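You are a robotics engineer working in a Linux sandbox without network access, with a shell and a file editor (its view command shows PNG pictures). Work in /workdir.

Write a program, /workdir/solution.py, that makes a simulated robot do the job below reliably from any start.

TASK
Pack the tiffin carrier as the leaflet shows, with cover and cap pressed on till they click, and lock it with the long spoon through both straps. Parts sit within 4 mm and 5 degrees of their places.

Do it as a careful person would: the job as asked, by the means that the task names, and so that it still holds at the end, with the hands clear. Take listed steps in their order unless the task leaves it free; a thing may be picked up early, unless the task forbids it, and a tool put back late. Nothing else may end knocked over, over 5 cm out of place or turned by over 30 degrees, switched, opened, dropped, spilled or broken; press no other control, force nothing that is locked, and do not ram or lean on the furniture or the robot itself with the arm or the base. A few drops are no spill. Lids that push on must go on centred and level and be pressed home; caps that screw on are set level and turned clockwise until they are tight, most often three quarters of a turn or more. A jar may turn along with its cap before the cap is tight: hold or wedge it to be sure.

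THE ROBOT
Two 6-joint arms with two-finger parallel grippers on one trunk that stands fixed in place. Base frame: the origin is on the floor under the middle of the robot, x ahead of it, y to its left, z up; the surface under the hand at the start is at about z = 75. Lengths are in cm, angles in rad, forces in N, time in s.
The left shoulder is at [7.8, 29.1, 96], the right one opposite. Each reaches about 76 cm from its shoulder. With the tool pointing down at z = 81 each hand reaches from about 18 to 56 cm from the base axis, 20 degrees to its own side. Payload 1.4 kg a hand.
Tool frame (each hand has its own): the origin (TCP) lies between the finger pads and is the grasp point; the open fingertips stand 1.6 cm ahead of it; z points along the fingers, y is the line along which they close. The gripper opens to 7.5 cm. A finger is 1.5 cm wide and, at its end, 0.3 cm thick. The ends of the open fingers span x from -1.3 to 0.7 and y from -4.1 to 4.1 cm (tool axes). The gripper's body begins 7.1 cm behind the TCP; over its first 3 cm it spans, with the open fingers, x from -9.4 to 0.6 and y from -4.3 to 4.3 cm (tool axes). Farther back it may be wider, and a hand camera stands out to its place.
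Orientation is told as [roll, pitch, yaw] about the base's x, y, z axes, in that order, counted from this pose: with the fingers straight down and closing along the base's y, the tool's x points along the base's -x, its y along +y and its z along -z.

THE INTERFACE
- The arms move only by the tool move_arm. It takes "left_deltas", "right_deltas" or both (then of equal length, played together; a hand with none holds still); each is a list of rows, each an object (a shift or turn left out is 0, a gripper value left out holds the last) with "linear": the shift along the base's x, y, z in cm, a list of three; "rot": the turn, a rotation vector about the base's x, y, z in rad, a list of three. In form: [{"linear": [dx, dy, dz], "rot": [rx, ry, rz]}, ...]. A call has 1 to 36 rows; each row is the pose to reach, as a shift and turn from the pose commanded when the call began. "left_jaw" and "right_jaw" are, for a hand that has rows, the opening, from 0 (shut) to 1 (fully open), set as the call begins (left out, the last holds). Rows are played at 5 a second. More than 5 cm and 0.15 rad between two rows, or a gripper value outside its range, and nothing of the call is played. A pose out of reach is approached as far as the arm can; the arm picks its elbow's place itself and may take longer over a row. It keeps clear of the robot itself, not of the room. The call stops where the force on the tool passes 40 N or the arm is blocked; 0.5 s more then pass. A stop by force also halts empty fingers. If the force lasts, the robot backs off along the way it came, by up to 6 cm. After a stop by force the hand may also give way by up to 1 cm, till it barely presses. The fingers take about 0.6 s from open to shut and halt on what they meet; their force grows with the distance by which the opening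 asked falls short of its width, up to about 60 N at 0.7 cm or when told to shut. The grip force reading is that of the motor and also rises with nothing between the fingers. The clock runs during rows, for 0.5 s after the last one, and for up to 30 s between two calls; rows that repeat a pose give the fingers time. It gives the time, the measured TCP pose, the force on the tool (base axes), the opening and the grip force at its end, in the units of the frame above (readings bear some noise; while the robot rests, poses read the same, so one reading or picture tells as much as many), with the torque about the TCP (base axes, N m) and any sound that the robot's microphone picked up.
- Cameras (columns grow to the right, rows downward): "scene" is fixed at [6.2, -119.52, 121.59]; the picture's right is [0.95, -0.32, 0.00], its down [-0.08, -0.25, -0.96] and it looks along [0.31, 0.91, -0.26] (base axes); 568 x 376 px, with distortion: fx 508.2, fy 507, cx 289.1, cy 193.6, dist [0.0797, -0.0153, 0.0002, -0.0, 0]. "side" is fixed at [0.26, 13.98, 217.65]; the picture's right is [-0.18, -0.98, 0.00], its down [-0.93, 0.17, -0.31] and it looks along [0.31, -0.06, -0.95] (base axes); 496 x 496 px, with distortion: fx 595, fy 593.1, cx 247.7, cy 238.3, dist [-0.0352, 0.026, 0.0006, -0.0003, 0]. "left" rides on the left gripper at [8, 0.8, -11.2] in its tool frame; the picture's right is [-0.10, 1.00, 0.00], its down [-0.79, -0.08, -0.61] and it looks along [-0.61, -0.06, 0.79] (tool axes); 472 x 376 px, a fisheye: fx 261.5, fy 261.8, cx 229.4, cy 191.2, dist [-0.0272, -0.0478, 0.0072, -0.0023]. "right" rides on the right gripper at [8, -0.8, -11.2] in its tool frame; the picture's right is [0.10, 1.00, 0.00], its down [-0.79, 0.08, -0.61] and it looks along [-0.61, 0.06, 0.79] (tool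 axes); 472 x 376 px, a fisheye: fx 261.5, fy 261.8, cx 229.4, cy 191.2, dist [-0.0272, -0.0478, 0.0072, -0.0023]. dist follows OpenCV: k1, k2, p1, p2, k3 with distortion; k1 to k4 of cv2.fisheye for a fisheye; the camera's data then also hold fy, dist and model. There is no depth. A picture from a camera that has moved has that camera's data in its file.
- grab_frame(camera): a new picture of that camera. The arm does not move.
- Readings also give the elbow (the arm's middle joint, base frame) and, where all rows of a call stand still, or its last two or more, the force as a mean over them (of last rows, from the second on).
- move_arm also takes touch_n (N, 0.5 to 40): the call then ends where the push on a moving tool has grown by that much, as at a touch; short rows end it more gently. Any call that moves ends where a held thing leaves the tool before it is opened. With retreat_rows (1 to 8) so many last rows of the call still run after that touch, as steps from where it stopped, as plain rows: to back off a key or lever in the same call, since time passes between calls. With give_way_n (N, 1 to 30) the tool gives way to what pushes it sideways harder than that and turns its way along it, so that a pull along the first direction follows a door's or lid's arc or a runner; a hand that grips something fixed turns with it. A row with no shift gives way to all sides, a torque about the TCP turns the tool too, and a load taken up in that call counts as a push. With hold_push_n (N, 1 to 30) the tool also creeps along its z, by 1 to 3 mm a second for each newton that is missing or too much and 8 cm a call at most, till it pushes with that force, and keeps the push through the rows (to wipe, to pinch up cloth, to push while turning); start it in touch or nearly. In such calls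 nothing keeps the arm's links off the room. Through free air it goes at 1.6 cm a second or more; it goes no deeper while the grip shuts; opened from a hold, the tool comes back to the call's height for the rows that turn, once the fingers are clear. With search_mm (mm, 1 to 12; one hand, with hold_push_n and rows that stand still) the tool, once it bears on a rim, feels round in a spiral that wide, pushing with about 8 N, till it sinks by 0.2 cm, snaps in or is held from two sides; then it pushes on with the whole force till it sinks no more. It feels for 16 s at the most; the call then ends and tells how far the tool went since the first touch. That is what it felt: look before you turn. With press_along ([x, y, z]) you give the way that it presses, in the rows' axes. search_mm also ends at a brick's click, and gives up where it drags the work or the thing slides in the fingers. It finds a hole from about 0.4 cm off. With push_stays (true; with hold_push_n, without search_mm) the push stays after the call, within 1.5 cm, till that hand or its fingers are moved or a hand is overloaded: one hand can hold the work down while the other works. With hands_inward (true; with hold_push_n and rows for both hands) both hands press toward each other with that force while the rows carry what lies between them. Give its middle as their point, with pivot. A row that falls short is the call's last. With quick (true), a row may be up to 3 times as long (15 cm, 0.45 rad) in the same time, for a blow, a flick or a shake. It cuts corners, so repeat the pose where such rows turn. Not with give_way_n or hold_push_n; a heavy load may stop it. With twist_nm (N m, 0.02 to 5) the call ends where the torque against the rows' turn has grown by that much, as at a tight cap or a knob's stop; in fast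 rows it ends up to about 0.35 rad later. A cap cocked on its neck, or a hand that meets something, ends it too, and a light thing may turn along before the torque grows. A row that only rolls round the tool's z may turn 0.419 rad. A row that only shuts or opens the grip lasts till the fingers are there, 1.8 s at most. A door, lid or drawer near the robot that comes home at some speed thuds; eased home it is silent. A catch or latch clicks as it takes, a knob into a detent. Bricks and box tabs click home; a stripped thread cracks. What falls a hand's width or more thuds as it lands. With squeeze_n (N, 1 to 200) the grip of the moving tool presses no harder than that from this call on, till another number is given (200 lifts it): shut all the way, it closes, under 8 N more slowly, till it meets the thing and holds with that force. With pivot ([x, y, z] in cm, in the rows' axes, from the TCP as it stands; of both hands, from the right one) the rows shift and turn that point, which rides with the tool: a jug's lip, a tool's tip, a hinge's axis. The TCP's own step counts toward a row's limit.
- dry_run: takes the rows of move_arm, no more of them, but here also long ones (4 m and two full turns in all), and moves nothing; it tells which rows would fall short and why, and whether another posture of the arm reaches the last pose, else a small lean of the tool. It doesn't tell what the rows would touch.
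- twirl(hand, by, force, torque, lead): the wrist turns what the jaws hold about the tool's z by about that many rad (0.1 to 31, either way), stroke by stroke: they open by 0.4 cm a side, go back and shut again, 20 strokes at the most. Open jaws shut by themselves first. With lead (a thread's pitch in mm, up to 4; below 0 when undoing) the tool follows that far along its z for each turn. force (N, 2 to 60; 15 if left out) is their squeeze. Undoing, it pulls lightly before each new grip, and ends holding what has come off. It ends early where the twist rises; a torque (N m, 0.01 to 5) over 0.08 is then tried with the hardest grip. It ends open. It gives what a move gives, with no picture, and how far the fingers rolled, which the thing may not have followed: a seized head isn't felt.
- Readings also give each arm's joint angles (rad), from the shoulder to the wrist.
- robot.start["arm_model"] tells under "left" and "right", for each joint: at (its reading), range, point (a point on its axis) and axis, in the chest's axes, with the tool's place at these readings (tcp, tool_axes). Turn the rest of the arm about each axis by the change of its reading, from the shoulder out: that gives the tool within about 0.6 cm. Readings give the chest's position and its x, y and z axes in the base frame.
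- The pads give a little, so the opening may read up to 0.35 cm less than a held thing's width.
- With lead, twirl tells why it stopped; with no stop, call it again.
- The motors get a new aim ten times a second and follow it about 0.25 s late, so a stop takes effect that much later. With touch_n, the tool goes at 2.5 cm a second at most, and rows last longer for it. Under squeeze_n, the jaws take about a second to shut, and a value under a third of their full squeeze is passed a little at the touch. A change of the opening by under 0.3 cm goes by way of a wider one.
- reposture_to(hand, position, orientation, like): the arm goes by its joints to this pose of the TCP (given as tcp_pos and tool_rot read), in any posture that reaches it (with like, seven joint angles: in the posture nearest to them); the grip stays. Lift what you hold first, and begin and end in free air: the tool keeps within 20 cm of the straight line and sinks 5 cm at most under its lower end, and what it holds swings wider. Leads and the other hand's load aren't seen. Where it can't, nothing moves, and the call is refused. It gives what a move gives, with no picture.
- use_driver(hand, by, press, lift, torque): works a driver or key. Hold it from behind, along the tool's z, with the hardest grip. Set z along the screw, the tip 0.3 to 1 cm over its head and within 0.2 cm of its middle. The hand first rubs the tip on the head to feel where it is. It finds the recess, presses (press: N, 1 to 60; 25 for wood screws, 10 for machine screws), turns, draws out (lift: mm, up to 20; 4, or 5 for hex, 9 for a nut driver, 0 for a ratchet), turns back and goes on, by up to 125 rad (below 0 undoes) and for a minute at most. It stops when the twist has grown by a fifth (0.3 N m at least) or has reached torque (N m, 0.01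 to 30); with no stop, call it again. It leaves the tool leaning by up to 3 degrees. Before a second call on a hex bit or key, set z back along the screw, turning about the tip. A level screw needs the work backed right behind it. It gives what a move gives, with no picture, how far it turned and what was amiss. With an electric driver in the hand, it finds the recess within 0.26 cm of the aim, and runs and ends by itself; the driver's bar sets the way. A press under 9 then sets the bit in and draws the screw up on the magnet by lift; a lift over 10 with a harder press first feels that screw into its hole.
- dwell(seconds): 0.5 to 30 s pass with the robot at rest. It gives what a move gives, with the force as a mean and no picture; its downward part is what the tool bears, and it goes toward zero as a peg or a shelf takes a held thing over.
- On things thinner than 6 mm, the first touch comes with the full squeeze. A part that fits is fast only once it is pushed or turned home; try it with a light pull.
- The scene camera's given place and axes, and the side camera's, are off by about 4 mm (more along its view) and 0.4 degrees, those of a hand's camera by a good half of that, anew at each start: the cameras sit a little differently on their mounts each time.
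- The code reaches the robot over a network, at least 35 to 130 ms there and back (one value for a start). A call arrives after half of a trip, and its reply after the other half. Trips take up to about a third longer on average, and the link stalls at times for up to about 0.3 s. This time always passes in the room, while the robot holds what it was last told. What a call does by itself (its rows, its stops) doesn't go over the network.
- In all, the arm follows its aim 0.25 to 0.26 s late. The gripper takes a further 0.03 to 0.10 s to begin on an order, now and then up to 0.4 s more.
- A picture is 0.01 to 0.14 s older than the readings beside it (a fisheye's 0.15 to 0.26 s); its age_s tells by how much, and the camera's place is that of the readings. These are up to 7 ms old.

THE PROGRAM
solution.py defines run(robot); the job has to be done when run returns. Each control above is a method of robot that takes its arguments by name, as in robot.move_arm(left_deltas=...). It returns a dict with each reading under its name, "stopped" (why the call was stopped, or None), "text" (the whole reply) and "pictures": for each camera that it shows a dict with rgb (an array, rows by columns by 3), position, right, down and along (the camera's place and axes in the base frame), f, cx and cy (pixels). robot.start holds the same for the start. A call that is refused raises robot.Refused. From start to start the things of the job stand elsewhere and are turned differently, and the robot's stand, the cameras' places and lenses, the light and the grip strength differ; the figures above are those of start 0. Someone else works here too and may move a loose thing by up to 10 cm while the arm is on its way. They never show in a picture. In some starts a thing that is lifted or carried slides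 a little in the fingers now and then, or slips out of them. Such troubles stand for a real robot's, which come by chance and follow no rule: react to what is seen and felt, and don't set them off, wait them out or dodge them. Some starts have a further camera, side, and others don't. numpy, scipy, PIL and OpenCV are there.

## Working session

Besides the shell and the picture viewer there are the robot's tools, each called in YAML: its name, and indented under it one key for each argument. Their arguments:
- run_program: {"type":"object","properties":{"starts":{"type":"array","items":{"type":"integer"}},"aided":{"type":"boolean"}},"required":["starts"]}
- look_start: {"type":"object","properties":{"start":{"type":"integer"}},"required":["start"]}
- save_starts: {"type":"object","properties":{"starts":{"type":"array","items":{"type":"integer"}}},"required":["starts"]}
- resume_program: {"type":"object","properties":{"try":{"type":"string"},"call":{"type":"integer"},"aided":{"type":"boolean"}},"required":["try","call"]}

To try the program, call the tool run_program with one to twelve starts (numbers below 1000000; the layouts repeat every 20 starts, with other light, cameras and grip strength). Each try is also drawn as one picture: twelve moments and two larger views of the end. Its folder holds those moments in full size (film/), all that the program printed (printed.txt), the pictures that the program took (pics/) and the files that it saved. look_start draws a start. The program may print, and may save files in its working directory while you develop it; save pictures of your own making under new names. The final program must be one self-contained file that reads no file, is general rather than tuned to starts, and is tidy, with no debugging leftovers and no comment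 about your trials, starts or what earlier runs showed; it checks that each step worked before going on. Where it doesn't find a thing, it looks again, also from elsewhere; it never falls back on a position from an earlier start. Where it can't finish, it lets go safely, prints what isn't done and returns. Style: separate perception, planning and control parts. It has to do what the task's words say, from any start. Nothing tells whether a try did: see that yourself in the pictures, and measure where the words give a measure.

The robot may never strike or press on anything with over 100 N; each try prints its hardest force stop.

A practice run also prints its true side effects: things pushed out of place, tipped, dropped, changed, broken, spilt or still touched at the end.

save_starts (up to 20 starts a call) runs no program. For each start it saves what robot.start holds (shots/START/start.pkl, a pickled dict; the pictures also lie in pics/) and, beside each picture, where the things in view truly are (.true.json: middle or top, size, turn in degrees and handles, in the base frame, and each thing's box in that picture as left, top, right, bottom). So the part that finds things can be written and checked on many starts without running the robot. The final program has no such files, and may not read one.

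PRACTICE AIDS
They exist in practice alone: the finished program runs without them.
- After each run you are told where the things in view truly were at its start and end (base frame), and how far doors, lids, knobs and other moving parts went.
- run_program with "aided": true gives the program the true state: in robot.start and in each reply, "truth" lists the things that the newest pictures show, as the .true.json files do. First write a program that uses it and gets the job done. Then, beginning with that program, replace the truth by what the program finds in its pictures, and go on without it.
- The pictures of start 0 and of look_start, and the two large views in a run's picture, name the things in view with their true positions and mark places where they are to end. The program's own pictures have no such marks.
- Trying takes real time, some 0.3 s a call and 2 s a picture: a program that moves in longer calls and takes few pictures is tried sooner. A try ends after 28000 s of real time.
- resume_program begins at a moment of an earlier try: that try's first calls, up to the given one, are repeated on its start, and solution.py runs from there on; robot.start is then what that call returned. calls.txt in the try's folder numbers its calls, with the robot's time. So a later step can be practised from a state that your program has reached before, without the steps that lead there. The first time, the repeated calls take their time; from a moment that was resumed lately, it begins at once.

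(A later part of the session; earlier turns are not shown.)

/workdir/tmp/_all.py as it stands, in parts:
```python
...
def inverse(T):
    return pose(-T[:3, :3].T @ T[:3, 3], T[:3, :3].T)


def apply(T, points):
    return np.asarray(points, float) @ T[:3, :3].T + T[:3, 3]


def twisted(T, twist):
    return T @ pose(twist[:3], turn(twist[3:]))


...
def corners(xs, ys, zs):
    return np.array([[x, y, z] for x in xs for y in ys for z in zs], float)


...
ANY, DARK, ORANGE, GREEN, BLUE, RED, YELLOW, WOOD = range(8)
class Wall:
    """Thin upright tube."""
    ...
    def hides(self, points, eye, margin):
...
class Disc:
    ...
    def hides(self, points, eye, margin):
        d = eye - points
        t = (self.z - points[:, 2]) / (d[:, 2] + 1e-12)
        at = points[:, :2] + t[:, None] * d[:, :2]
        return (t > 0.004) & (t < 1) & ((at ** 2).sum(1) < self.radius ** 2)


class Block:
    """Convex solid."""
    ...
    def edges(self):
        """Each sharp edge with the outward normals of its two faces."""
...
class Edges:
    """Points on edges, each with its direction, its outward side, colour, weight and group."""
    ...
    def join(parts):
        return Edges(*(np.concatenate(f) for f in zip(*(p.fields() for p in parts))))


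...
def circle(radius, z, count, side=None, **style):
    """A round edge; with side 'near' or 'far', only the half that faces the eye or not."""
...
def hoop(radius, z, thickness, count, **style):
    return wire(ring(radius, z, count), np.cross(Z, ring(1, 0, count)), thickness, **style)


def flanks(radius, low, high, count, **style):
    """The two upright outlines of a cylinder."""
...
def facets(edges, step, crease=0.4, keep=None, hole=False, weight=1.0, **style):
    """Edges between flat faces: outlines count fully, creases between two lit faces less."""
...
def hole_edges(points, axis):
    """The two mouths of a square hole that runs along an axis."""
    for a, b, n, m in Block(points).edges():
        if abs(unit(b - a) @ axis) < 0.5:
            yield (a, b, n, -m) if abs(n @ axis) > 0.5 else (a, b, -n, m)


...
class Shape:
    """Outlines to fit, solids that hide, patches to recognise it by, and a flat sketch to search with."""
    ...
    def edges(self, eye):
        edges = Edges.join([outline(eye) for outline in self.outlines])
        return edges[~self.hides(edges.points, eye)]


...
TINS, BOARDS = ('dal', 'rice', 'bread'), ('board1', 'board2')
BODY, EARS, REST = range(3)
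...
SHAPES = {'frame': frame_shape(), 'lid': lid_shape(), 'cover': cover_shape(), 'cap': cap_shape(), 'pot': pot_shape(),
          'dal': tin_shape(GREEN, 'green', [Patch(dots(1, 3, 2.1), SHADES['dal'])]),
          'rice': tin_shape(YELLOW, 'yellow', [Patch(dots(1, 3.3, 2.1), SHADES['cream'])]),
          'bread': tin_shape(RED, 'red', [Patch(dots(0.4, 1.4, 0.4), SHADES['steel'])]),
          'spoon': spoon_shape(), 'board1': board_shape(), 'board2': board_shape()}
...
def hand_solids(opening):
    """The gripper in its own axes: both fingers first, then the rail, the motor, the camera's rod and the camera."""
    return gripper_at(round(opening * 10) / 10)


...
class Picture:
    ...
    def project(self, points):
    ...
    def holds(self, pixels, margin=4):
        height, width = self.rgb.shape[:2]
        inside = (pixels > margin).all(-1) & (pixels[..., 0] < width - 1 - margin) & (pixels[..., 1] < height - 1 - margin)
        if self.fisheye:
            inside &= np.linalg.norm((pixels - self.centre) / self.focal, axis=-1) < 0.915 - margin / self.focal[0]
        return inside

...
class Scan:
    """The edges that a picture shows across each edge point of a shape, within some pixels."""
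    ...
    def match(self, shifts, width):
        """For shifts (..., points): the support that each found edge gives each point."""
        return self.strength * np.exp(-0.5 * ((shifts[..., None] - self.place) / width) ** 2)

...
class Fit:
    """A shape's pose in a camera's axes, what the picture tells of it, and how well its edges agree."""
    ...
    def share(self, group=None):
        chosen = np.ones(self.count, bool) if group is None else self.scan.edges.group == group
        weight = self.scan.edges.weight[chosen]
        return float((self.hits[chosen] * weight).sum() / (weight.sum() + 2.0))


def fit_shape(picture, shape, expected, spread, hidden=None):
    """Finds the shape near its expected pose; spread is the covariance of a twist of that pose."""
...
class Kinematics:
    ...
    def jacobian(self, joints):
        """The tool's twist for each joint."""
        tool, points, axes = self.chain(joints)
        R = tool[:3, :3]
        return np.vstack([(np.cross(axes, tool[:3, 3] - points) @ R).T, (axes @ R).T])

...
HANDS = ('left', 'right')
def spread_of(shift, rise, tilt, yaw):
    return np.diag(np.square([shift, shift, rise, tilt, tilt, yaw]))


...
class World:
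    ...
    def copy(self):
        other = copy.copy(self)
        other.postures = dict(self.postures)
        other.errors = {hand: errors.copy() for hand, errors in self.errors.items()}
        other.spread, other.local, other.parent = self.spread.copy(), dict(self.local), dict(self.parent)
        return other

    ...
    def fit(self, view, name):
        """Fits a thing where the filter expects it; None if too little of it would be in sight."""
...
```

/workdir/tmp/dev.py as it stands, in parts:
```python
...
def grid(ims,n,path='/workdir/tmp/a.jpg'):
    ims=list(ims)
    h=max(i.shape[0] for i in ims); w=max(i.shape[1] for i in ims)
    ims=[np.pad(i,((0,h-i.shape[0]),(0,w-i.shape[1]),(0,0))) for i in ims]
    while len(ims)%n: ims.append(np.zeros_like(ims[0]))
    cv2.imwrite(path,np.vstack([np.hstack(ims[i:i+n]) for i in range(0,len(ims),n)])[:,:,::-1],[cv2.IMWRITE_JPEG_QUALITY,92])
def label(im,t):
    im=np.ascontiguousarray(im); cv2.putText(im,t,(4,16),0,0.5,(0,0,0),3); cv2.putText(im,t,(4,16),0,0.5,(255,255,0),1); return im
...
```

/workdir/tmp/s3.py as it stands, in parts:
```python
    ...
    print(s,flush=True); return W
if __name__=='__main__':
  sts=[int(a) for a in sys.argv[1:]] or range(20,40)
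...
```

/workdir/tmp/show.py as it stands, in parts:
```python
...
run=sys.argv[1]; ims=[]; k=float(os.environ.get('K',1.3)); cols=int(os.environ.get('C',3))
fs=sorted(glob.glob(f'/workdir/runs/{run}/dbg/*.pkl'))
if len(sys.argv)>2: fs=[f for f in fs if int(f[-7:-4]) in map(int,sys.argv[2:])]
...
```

View /workdir/tmp/a.jpg

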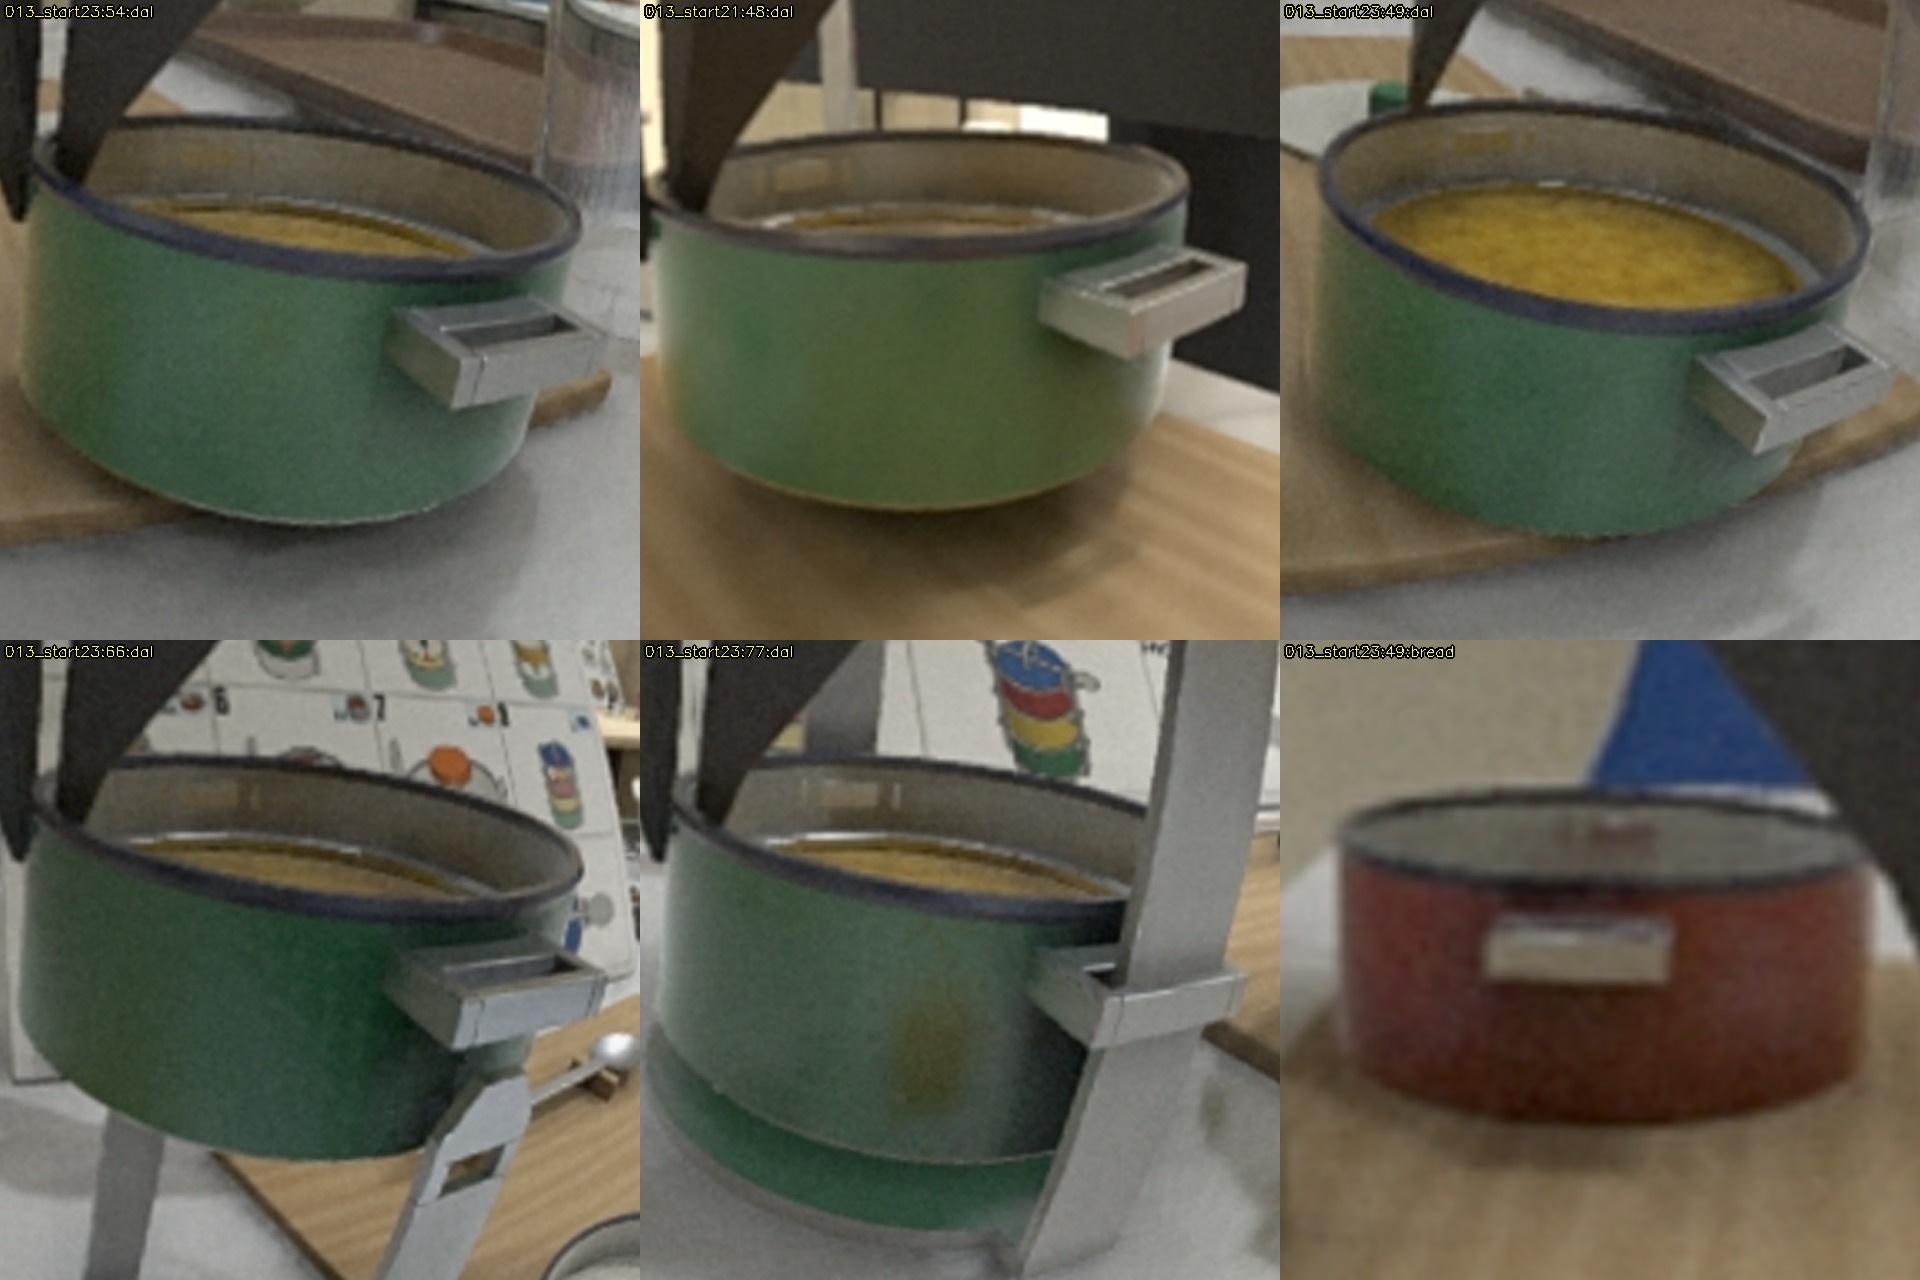

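```bash
cd /workdir/tmp && cat > pfit.py <<'EOF'
from dev import *
from scipy.spatial import cKDTree
class Obs: pass
def load(runs,names,maxd=30,minc=60,calls=None):
    out=[]
    for run in runs:
        for f in sorted(glob.glob(f'/workdir/runs/{run}/dbg/*.pkl')):
            if calls and int(f[-7:-4]) not in calls: continue
            h,data,fits,poses,C,things,po=pickle.load(open(f,'rb')); pic=None
            for n in names:
                if n in fits and np.linalg.norm(fits[n][0][:3,3])<maxd and len(fits[n][1])>=minc:
                    pic=pic or Picture(h,data)
                    o=Obs(); o.pic=pic; o.rel=fits[n][0]; o.name=n; o.tag=f.split('/')[3]+':'+f[-7:-4]+':'+n
                    bl=[(Shape([],hand_solids(po[g].opening)[:7 if g==h else None]),poses[g]) for g in HANDS]+[(SHAPES[m],poses[m]) for m in poses if m in SHAPES and m!=n and m not in BOARDS]
                    def hid(points,bl=bl,C=C):
                        b=np.zeros(len(points),bool)
                        for s,p in bl:
                            sf=inverse(p)@C; b|=s.hides(apply(sf,points),sf[:3,3],margin=0.2)
                        return b
                    o.hid=hid; o.C=C; out.append(o)
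    return out
def solve(make,P,obs,prior,iters=(2,1.5,1.2,1,.8,.7,.6,.6,.5,.5),spread=None,refit=True):
    P=dict(P); P0=dict(P); keys=list(prior); spread=spread_of(.15,.15,.02,.05) if spread is None else spread
    for it,width in enumerate(iters):
        S={n:make(n,P) for n in {o.name for o in obs}}
        D={n:[make(n,{**P,k:P[k]+2e-3}) for k in keys] for n in S}
        H=np.diag([1/prior[k]**2 for k in keys]); g=H@np.array([P0[k]-P[k] for k in keys]); sh=[]
        for o in obs:
            if refit and it in (0,3):
                f=fit_shape(o.pic,S[o.name],o.rel,spread,o.hid)
                if f is not None: o.rel=f.relative
            eye=inverse(o.rel)[:3,3]; e=S[o.name].edges(eye); e=e[~o.hid(apply(o.rel,e.points))]
            sc=Scan(o.pic,e,o.rel,4)
            if not sc.count: continue
            J=[]
            for d in D[o.name]:
                q=Edges.join([ol(eye) for ol in d.outlines]).points; dist,i=cKDTree(q).query(sc.edges.points)
                J.append(np.where(dist<0.02,((q[i]-sc.edges.points)*sc.jacobian[:,:3]).sum(1)/2e-3,0))
            J=np.array(J).T; A=np.hstack([sc.jacobian,J])
            sup=sc.match(np.zeros(sc.count),width); tot=sup.sum(-1); tg=(sup*sc.place).sum(-1)/(tot+1e-12)
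            w=0.5*sc.weight*tot/(tot+.12)/width**2
            I=(A.T*w)@A; b=A.T@(w*tg); Ii=np.linalg.inv(I[:6,:6]+np.linalg.inv(spread))
            H+=I[6:,6:]-I[6:,:6]@Ii@I[:6,6:]; g+=b[6:]-I[6:,:6]@Ii@b[:6]
            o.back=(Ii@b[:6],Ii@I[:6,6:]); o.fit=Fit(o.rel,None,sc,np.zeros(6),0); sh.append(o.fit.share())
        st=np.linalg.solve(H,g)*1.3
        for k,s in zip(keys,st): P[k]+=s
        for o in obs:
            if hasattr(o,'back'): o.rel=twisted(o.rel,o.back[0]*1.3-o.back[1]@st)
        if it in (0,len(iters)-1): print(it,'share %.3f'%np.mean(sh))
    sd=np.sqrt(np.diag(np.linalg.inv(H)))
    print('  '.join('%s %.3f(%.3f)'%(k,P[k],s) for k,s in zip(keys,sd)))
    return P
def zooms(obs,size=620,cols=3,Z=1):
    ims=[]
    for o in obs:
        A=o.pic.project(apply(o.fit.relative,o.fit.scan.edges.points))
        c=(A.min(0)+A.max(0))/2; r=(A.max(0)-A.min(0)).max()/2*Z+8; k=size/2/r
        M=np.array([[-k,0,size/2+k*c[0]],[0,-k,size/2+k*c[1]]])
        im=cv2.warpAffine((np.clip(o.pic.raw/255*1.1,0,1)**0.8*255).astype(np.uint8),M,(size,size),flags=cv2.INTER_CUBIC)
        for p,hh in zip(A@M[:,:2].T+M[:,2],o.fit.hits): cv2.circle(im,tuple(int(v) for v in np.rint(p*8)),10,(0,255,0) if hh>0.5 else (255,0,0),-1,cv2.LINE_AA,3)
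        ims.append(label(im,o.tag))
    grid(ims,min(cols,len(ims)))
EOF
cat > p1.py <<'EOF'
from pfit import *
def ears2(P,low,high):
    outlines, solids = [], []
    w,o,a,b,s_=P['w'],P['o'],P['a'],P['b'],P['s']
    for s in (1, -1):
        def box(x0, x1, y0, y1): return corners((s * x0, s * x1), (y0, y1), (low, high))
        style = dict(weight=0.7, group=EARS)
        outlines += [facets(Block(box(4.5, o, -w, w)).edges(), 0.3, keep=lambda p: np.abs(p[:, 0]) > 4.95, **style),
                     facets(hole_edges(box(a, b, -s_, s_), Z), 0.3, crease=1.0, hole=True, **style)]
        solids += [Block(box(*span)) for span in ((4.6, a, -w, w), (b, o, -w, w),(4.7, o, s_, w), (4.7, o, -w, -s_))]
    return outlines, solids
def make(n,P):
    colour={'dal':GREEN,'rice':YELLOW,'bread':RED}[n]
    outlines, solids = ears2(P,P['lo'],P['hi'])
    outlines += [hoop(4.8-P['t'], 4-P['t'], P['t'], 64, colour=DARK),
                 circle(P['rb'], P['zb'], 56, 'near', colour=colour, weight=0.6, group=REST),
                 flanks(P['R'], 0.5, 2.6, 5, colour=colour, weight=0.6, group=REST)]
    solids += [Wall(min(P['R'],P['rb']) - 0.06, 0, 4 - 0.28), Disc(4.6, 0.2)]
    return Shape(outlines, solids)
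if __name__=='__main__':
  obs=load(['013_*'],TINS,maxd=26,minc=100); print(len(obs))
  P=dict(w=1.15,o=6.2,a=5.35,b=6.0,s=.95,lo=2.7,hi=3.3,t=.14,rb=4.75,zb=0.03,R=4.75)
  P=solve(make,P,obs,dict(w=.1,o=.03,a=.1,b=.1,s=.1,lo=.1,hi=.1,t=.05,rb=.1,zb=.05,R=.1))
  obs.sort(key=lambda o:np.linalg.norm(o.rel[:3,3])); zooms(obs[:24:4])
EOF
export OMP_NUM_THREADS=1 OPENBLAS_NUM_THREADS=1; time python3 p1.py
```

```text
22
0 share 0.764
9 share 0.819
w 1.189(0.007)  o 6.129(0.010)  a 5.302(0.012)  b 6.085(0.012)  s 0.870(0.009)  lo 2.821(0.008)  hi 3.379(0.006)  t 0.138(0.001)  rb 4.747(0.012)  zb 0.209(0.011)  R 4.770(0.009)
real	0m5.259s
user	0m5.075s
sys	0m0.180s
```

View /workdir/tmp/a.jpg

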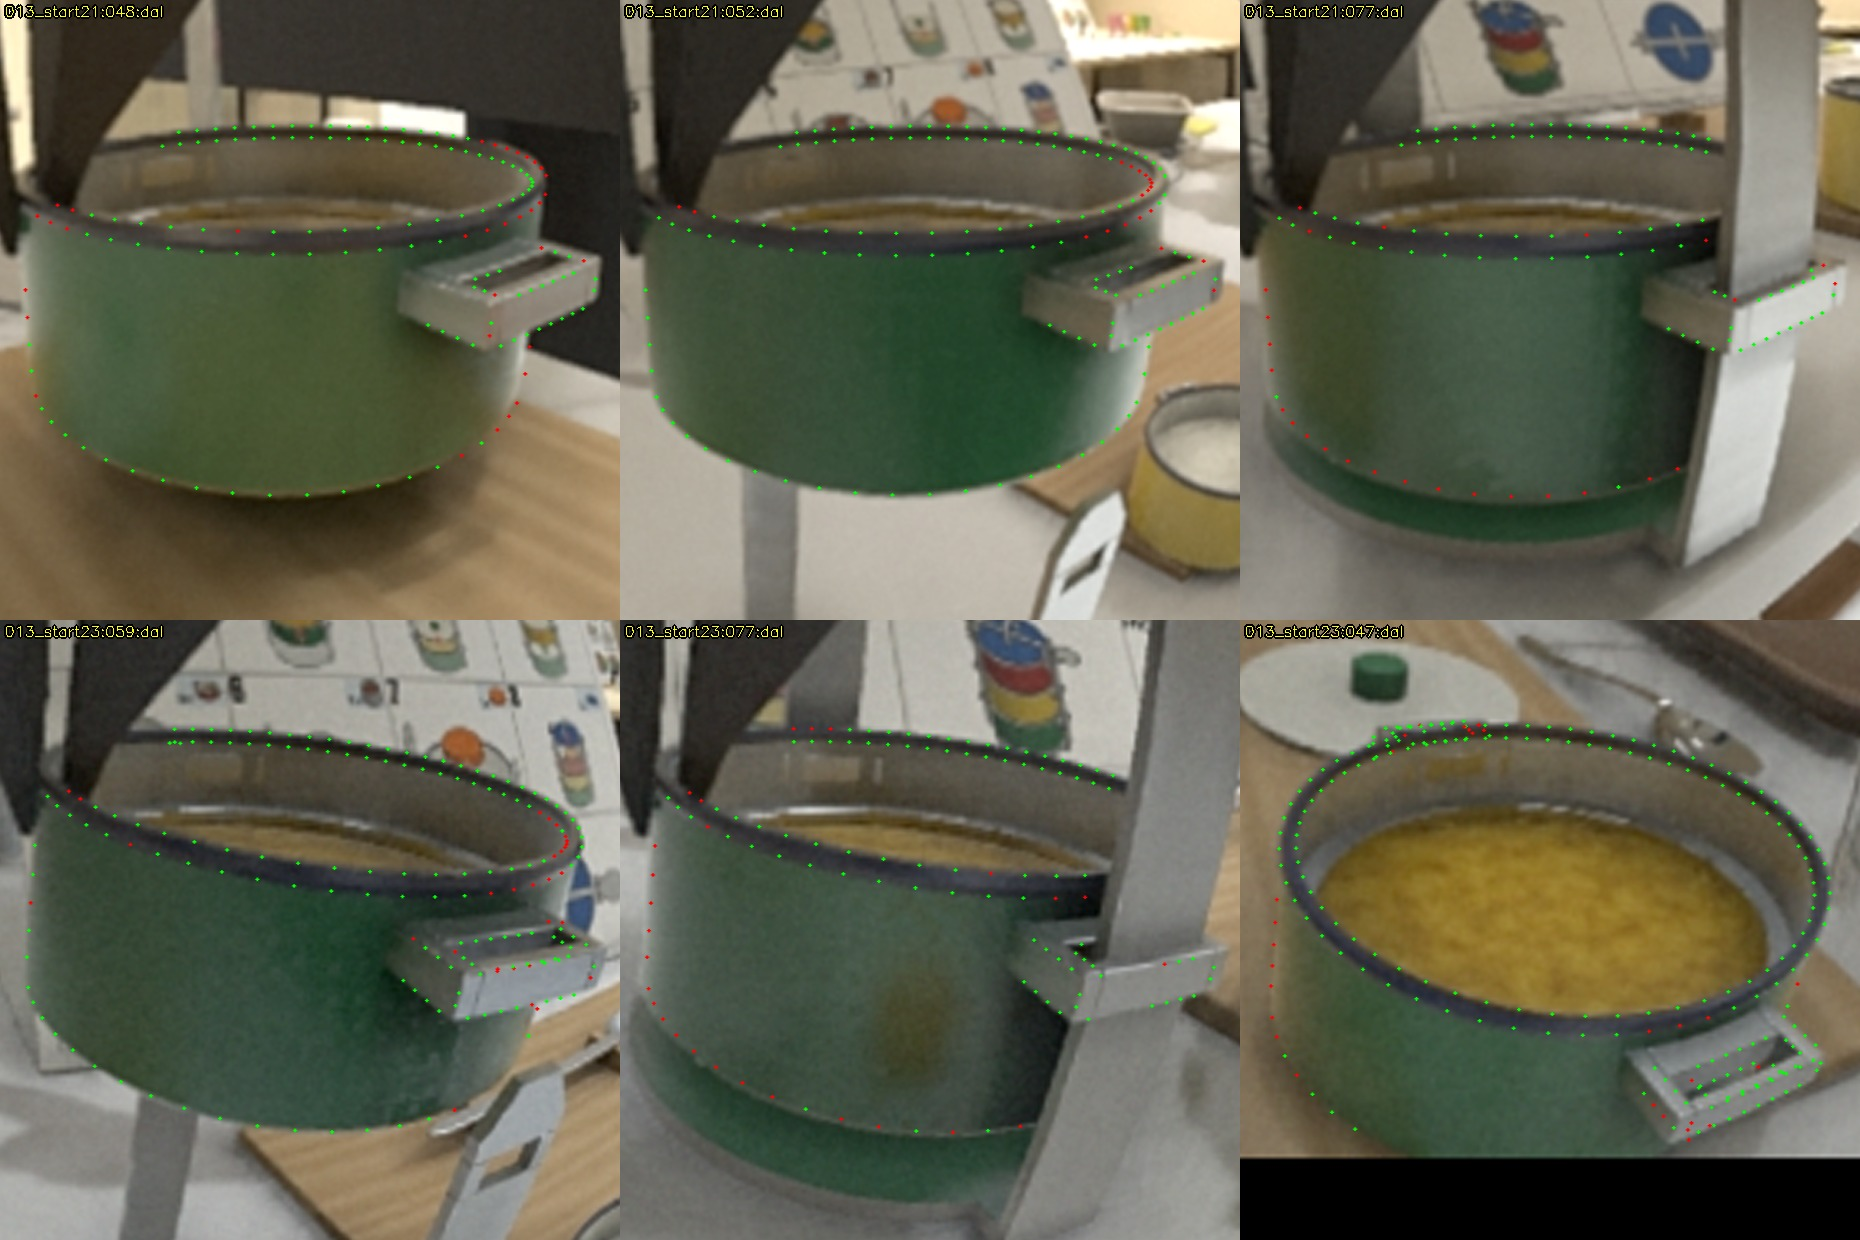

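```bash
cd /workdir/tmp && cat >> pfit.py <<'EOF'
def wires(items,size=620,cols=3):
    """items: (obs, centre3d, half-size cm, list of polylines)"""
    ims=[]
    for o,c3,half,lines in items:
        at=apply(o.rel,c3); c=o.pic.project(at); r=half*o.pic.focal[0]/np.linalg.norm(at); k=size/2/r
        M=np.array([[-k,0,size/2+k*c[0]],[0,-k,size/2+k*c[1]]])
        im=cv2.warpAffine((np.clip(o.pic.raw/255*1.1,0,1)**0.8*255).astype(np.uint8),M,(size,size),flags=cv2.INTER_CUBIC)
        ov=im.copy()
        for L in lines:
            L=np.array(L,float); L=np.vstack([np.linspace(a,b,6) for a,b in zip(L[:-1],L[1:])])
            p=o.pic.project(apply(o.rel,L))@M[:,:2].T+M[:,2]
            cv2.polylines(ov,[np.rint(p*8).astype(np.int32)],False,(255,0,255),1,cv2.LINE_AA,3)
        ims.append(label(cv2.addWeighted(im,.4,ov,.6,0),o.tag))
    grid(ims,min(cols,len(ims)))
def rect(x0,x1,y0,y1,z): return [(x0,y0,z),(x1,y0,z),(x1,y1,z),(x0,y1,z),(x0,y0,z)]
EOF
cat > p2.py <<'EOF'
from p1 import *
obs=load(['013_*'],TINS,maxd=26,minc=100)
P=dict(w=1.19,o=6.15,a=5.3,b=5.93,s=.95,lo=2.8,hi=3.4,t=.14,rb=4.75,zb=0.2,R=4.77)
P=solve(make,P,obs,dict(w=.1,o=.05,a=.1,b=.005,s=.1,lo=.1,hi=.1,t=.05,rb=.1,zb=.05,R=.1),iters=(1,.8,.7,.6,.5,.5,.5))
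it=[]
for o in obs:
    if o.tag.split('start')[1][:6] in ('21:048','23:049','23:047','23:066','21:044','21:042','23:077') and o.name=='dal':
        s=np.sign(inverse(o.rel)[0,3]); w=P['w']; O=P['o']*s
        it.append((o,(5.4*s,0,3.1),1.7,[rect(4.6*s,O,-w,w,P['hi']),rect(P['a']*s,P['b']*s,-P['s'],P['s'],P['hi']),[(4.6*s,-w,P['lo']),(O,-w,P['lo']),(O,w,P['lo']),(4.6*s,w,P['lo'])],[(O,w,P['lo']),(O,w,P['hi'])],[(O,-w,P['lo']),(O,-w,P['hi'])]]))
wires(it[:6])
EOF
export OMP_NUM_THREADS=1 OPENBLAS_NUM_THREADS=1; python3 p2.py
```

```text
0 share 0.813
6 share 0.828
w 1.140(0.006)  o 6.142(0.009)  a 5.288(0.011)  b 5.927(0.005)  s 0.943(0.011)  lo 2.827(0.007)  hi 3.453(0.004)  t 0.138(0.001)  rb 4.762(0.012)  zb 0.226(0.010)  R 4.782(0.009)
```

View /workdir/tmp/a.jpg

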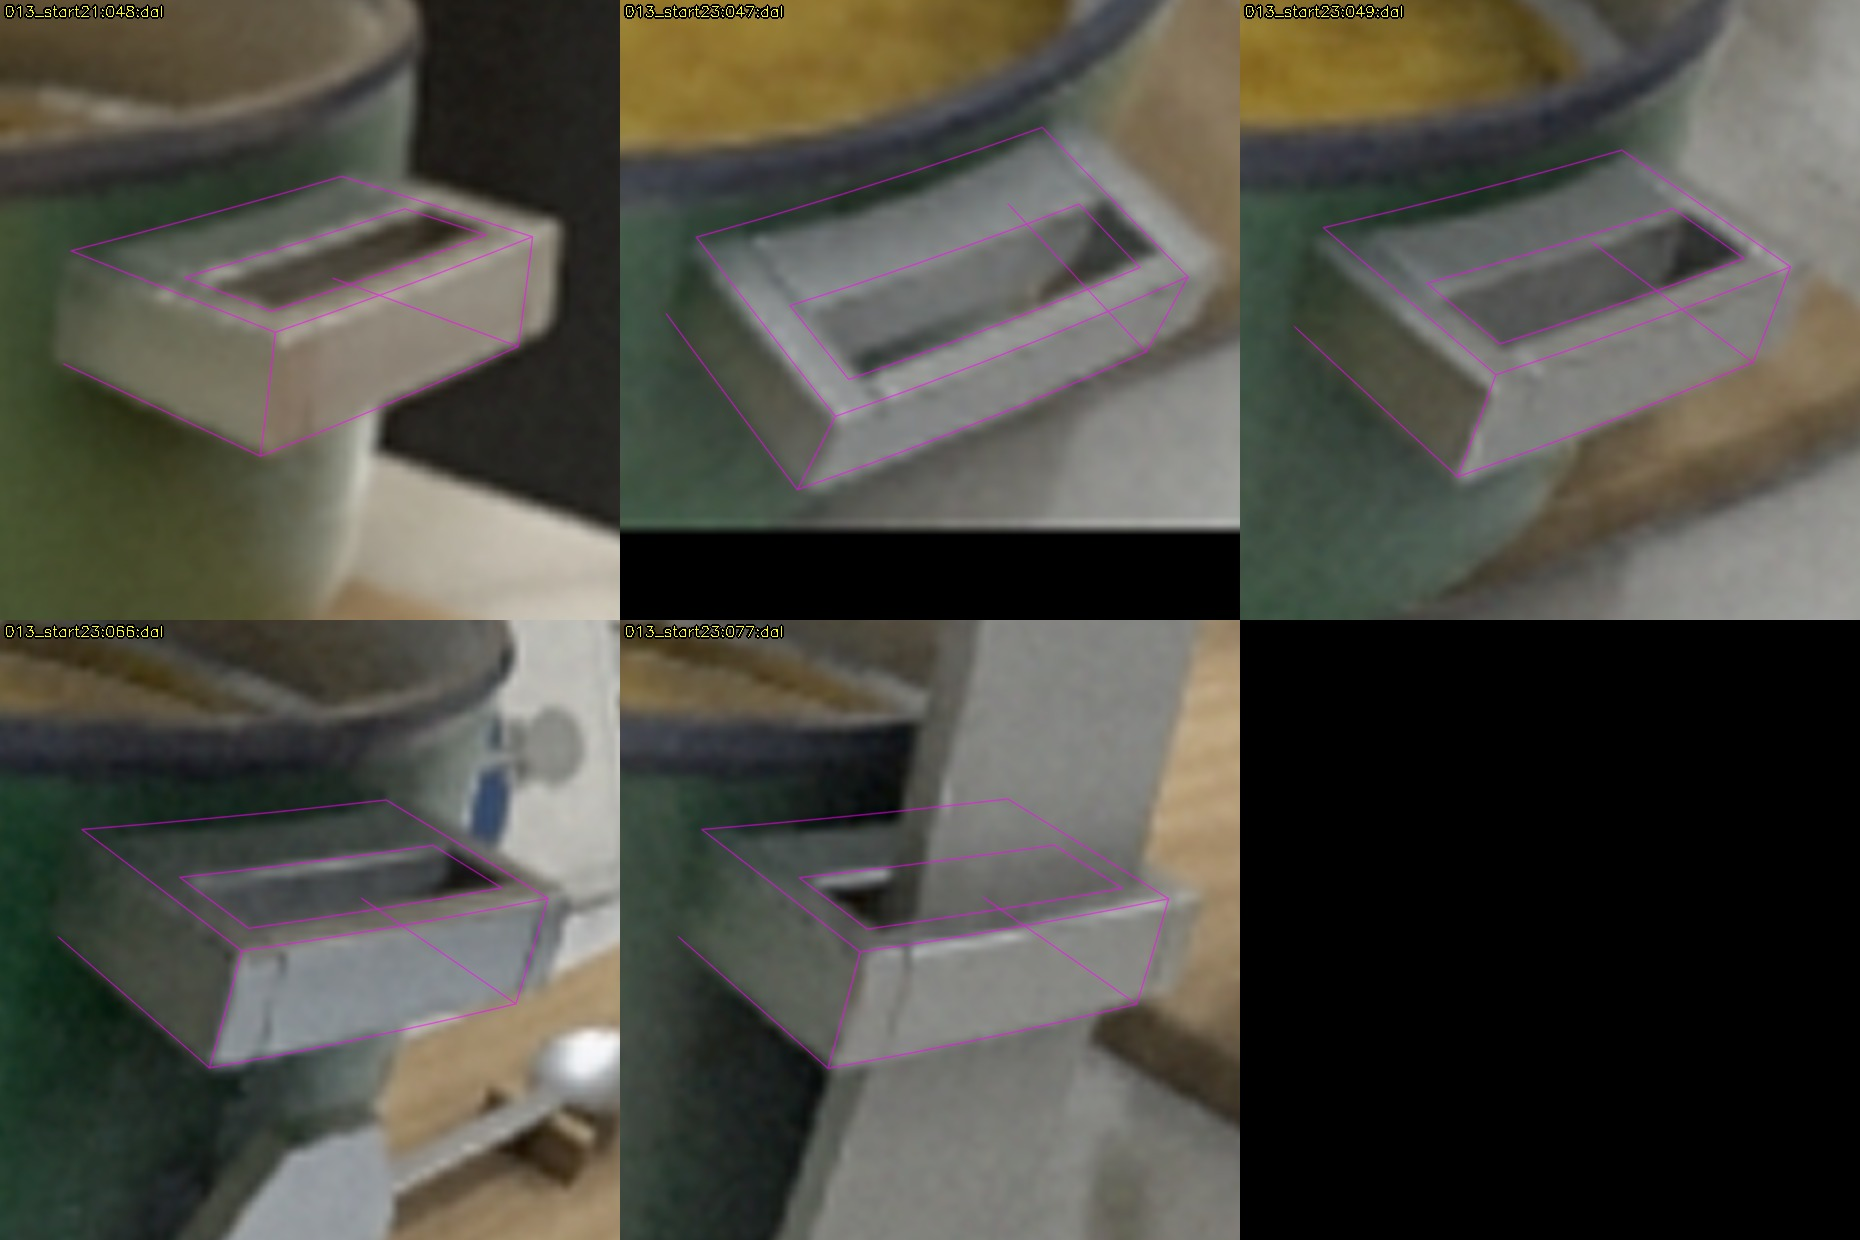

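```bash
cd /workdir/tmp && sed -i 's/^P=dict.*/P=dict(w=1.25,o=6.2,a=5.35,b=5.95,s=1.0,lo=2.8,hi=3.4,t=.14,rb=4.78,zb=0.2,R=4.78)/; s/b=.005/b=.05/' p2.py && export OMP_NUM_THREADS=1 OPENBLAS_NUM_THREADS=1; python3 p2.py; cp a.jpg b.jpg
cat > p3.py <<'EOF'
from pfit import *
def make(n,P):
    top = circle(P['R'], P['pl'], 72)(Z)
    top = top[np.abs(top.points[:, 1]) > 1.0]
    outlines = [lambda eye: top, circle(P['R'], 0, 72, 'near', weight=0.5)]
    solids = [Disc(P['R'] - 0.05, P['pl'])]
    for s in (1, -1):
        xs, ys = s * np.array([P['a'],P['b']]), (-P['w'], P['w']); SLOT=(P['s0'],P['s1'])
        tip = corners(xs, (-P['tw'], P['tw']), (P['top'],))
        whole = Block(np.vstack([corners(xs, ys, (0, P['sh'])), tip]))
        outlines += [facets(whole.edges(), 0.55, keep=lambda p: (p[:, 2] > 0.4) & (p[:, 2] < 13), group=REST),
                     facets(whole.edges(), 0.22, keep=lambda p: p[:, 2] >= 13, group=EARS),
                     facets(hole_edges(corners(xs, (-P['sw'], P['sw']), SLOT), X), 0.22, crease=0.7, hole=True, group=EARS)]
        solids += [Block(corners(xs, ys, (0, SLOT[0]))), Block(np.vstack([corners(xs, ys, (SLOT[1], P['sh'])), tip]))]
        solids += [Block(corners(xs, (t * P['sw'], t * P['w']), (13, 14.3))) for t in (1, -1)]
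    return Shape(outlines, solids)
if __name__=='__main__':
  obs=load(['013_*'],['frame'],maxd=36,minc=100); print(len(obs))
  P=dict(R=5,pl=.3,a=5.5,b=5.8,w=.8,tw=.35,top=15.2,sh=14.4,sw=.5,s0=13.5,s1=14.1)
  P=solve(make,P,obs,dict(R=.03,pl=.1,a=.1,b=.03,w=.1,tw=.1,top=.03,sh=.2,sw=.1,s0=.1,s1=.1),spread=spread_of(.1,.1,.005,.02))
  it=[]
  for o in obs:
    for s in (1,-1):
        at=apply(o.rel,(5.65*s,0,14)); 
        if o.pic.holds(o.pic.project(at),20) and not o.hid(at[None])[0]:
            e=inverse(o.rel)[:3,3]; x=s*(P['b'] if e[0]*s>5.6 else P['a']); x2=s*(P['a'] if e[0]*s>5.6 else P['b']); w=P['w']
            it.append((o,(5.65*s,0,14),1.7,[[(x,-w,12),(x,-w,P['sh']),(x,-P['tw'],P['top']),(x,P['tw'],P['top']),(x,w,P['sh']),(x,w,12)] for x in (x,x2)]+[[(x,-P['sw'],P['s0']),(x,P['sw'],P['s0']),(x,P['sw'],P['s1']),(x,-P['sw'],P['s1']),(x,-P['sw'],P['s0'])]]))
  it.sort(key=lambda t:np.linalg.norm(apply(t[0].rel,t[1]))); wires(it[:18:3])
EOF
python3 p3.py
```

```text
0 share 0.813
6 share 0.835
w 1.311(0.006)  o 6.147(0.009)  a 5.354(0.011)  b 5.858(0.011)  s 1.008(0.011)  lo 2.855(0.007)  hi 3.422(0.005)  t 0.138(0.001)  rb 4.752(0.012)  zb 0.237(0.011)  R 4.767(0.009)
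29
0 share 0.851
9 share 0.875
R 4.985(0.005)  pl 0.310(0.012)  a 5.479(0.006)  b 5.741(0.007)  w 0.860(0.003)  tw 0.390(0.008)  top 15.232(0.013)  sh 14.462(0.018)  sw 0.522(0.006)  s0 13.421(0.013)  s1 14.052(0.014)
```

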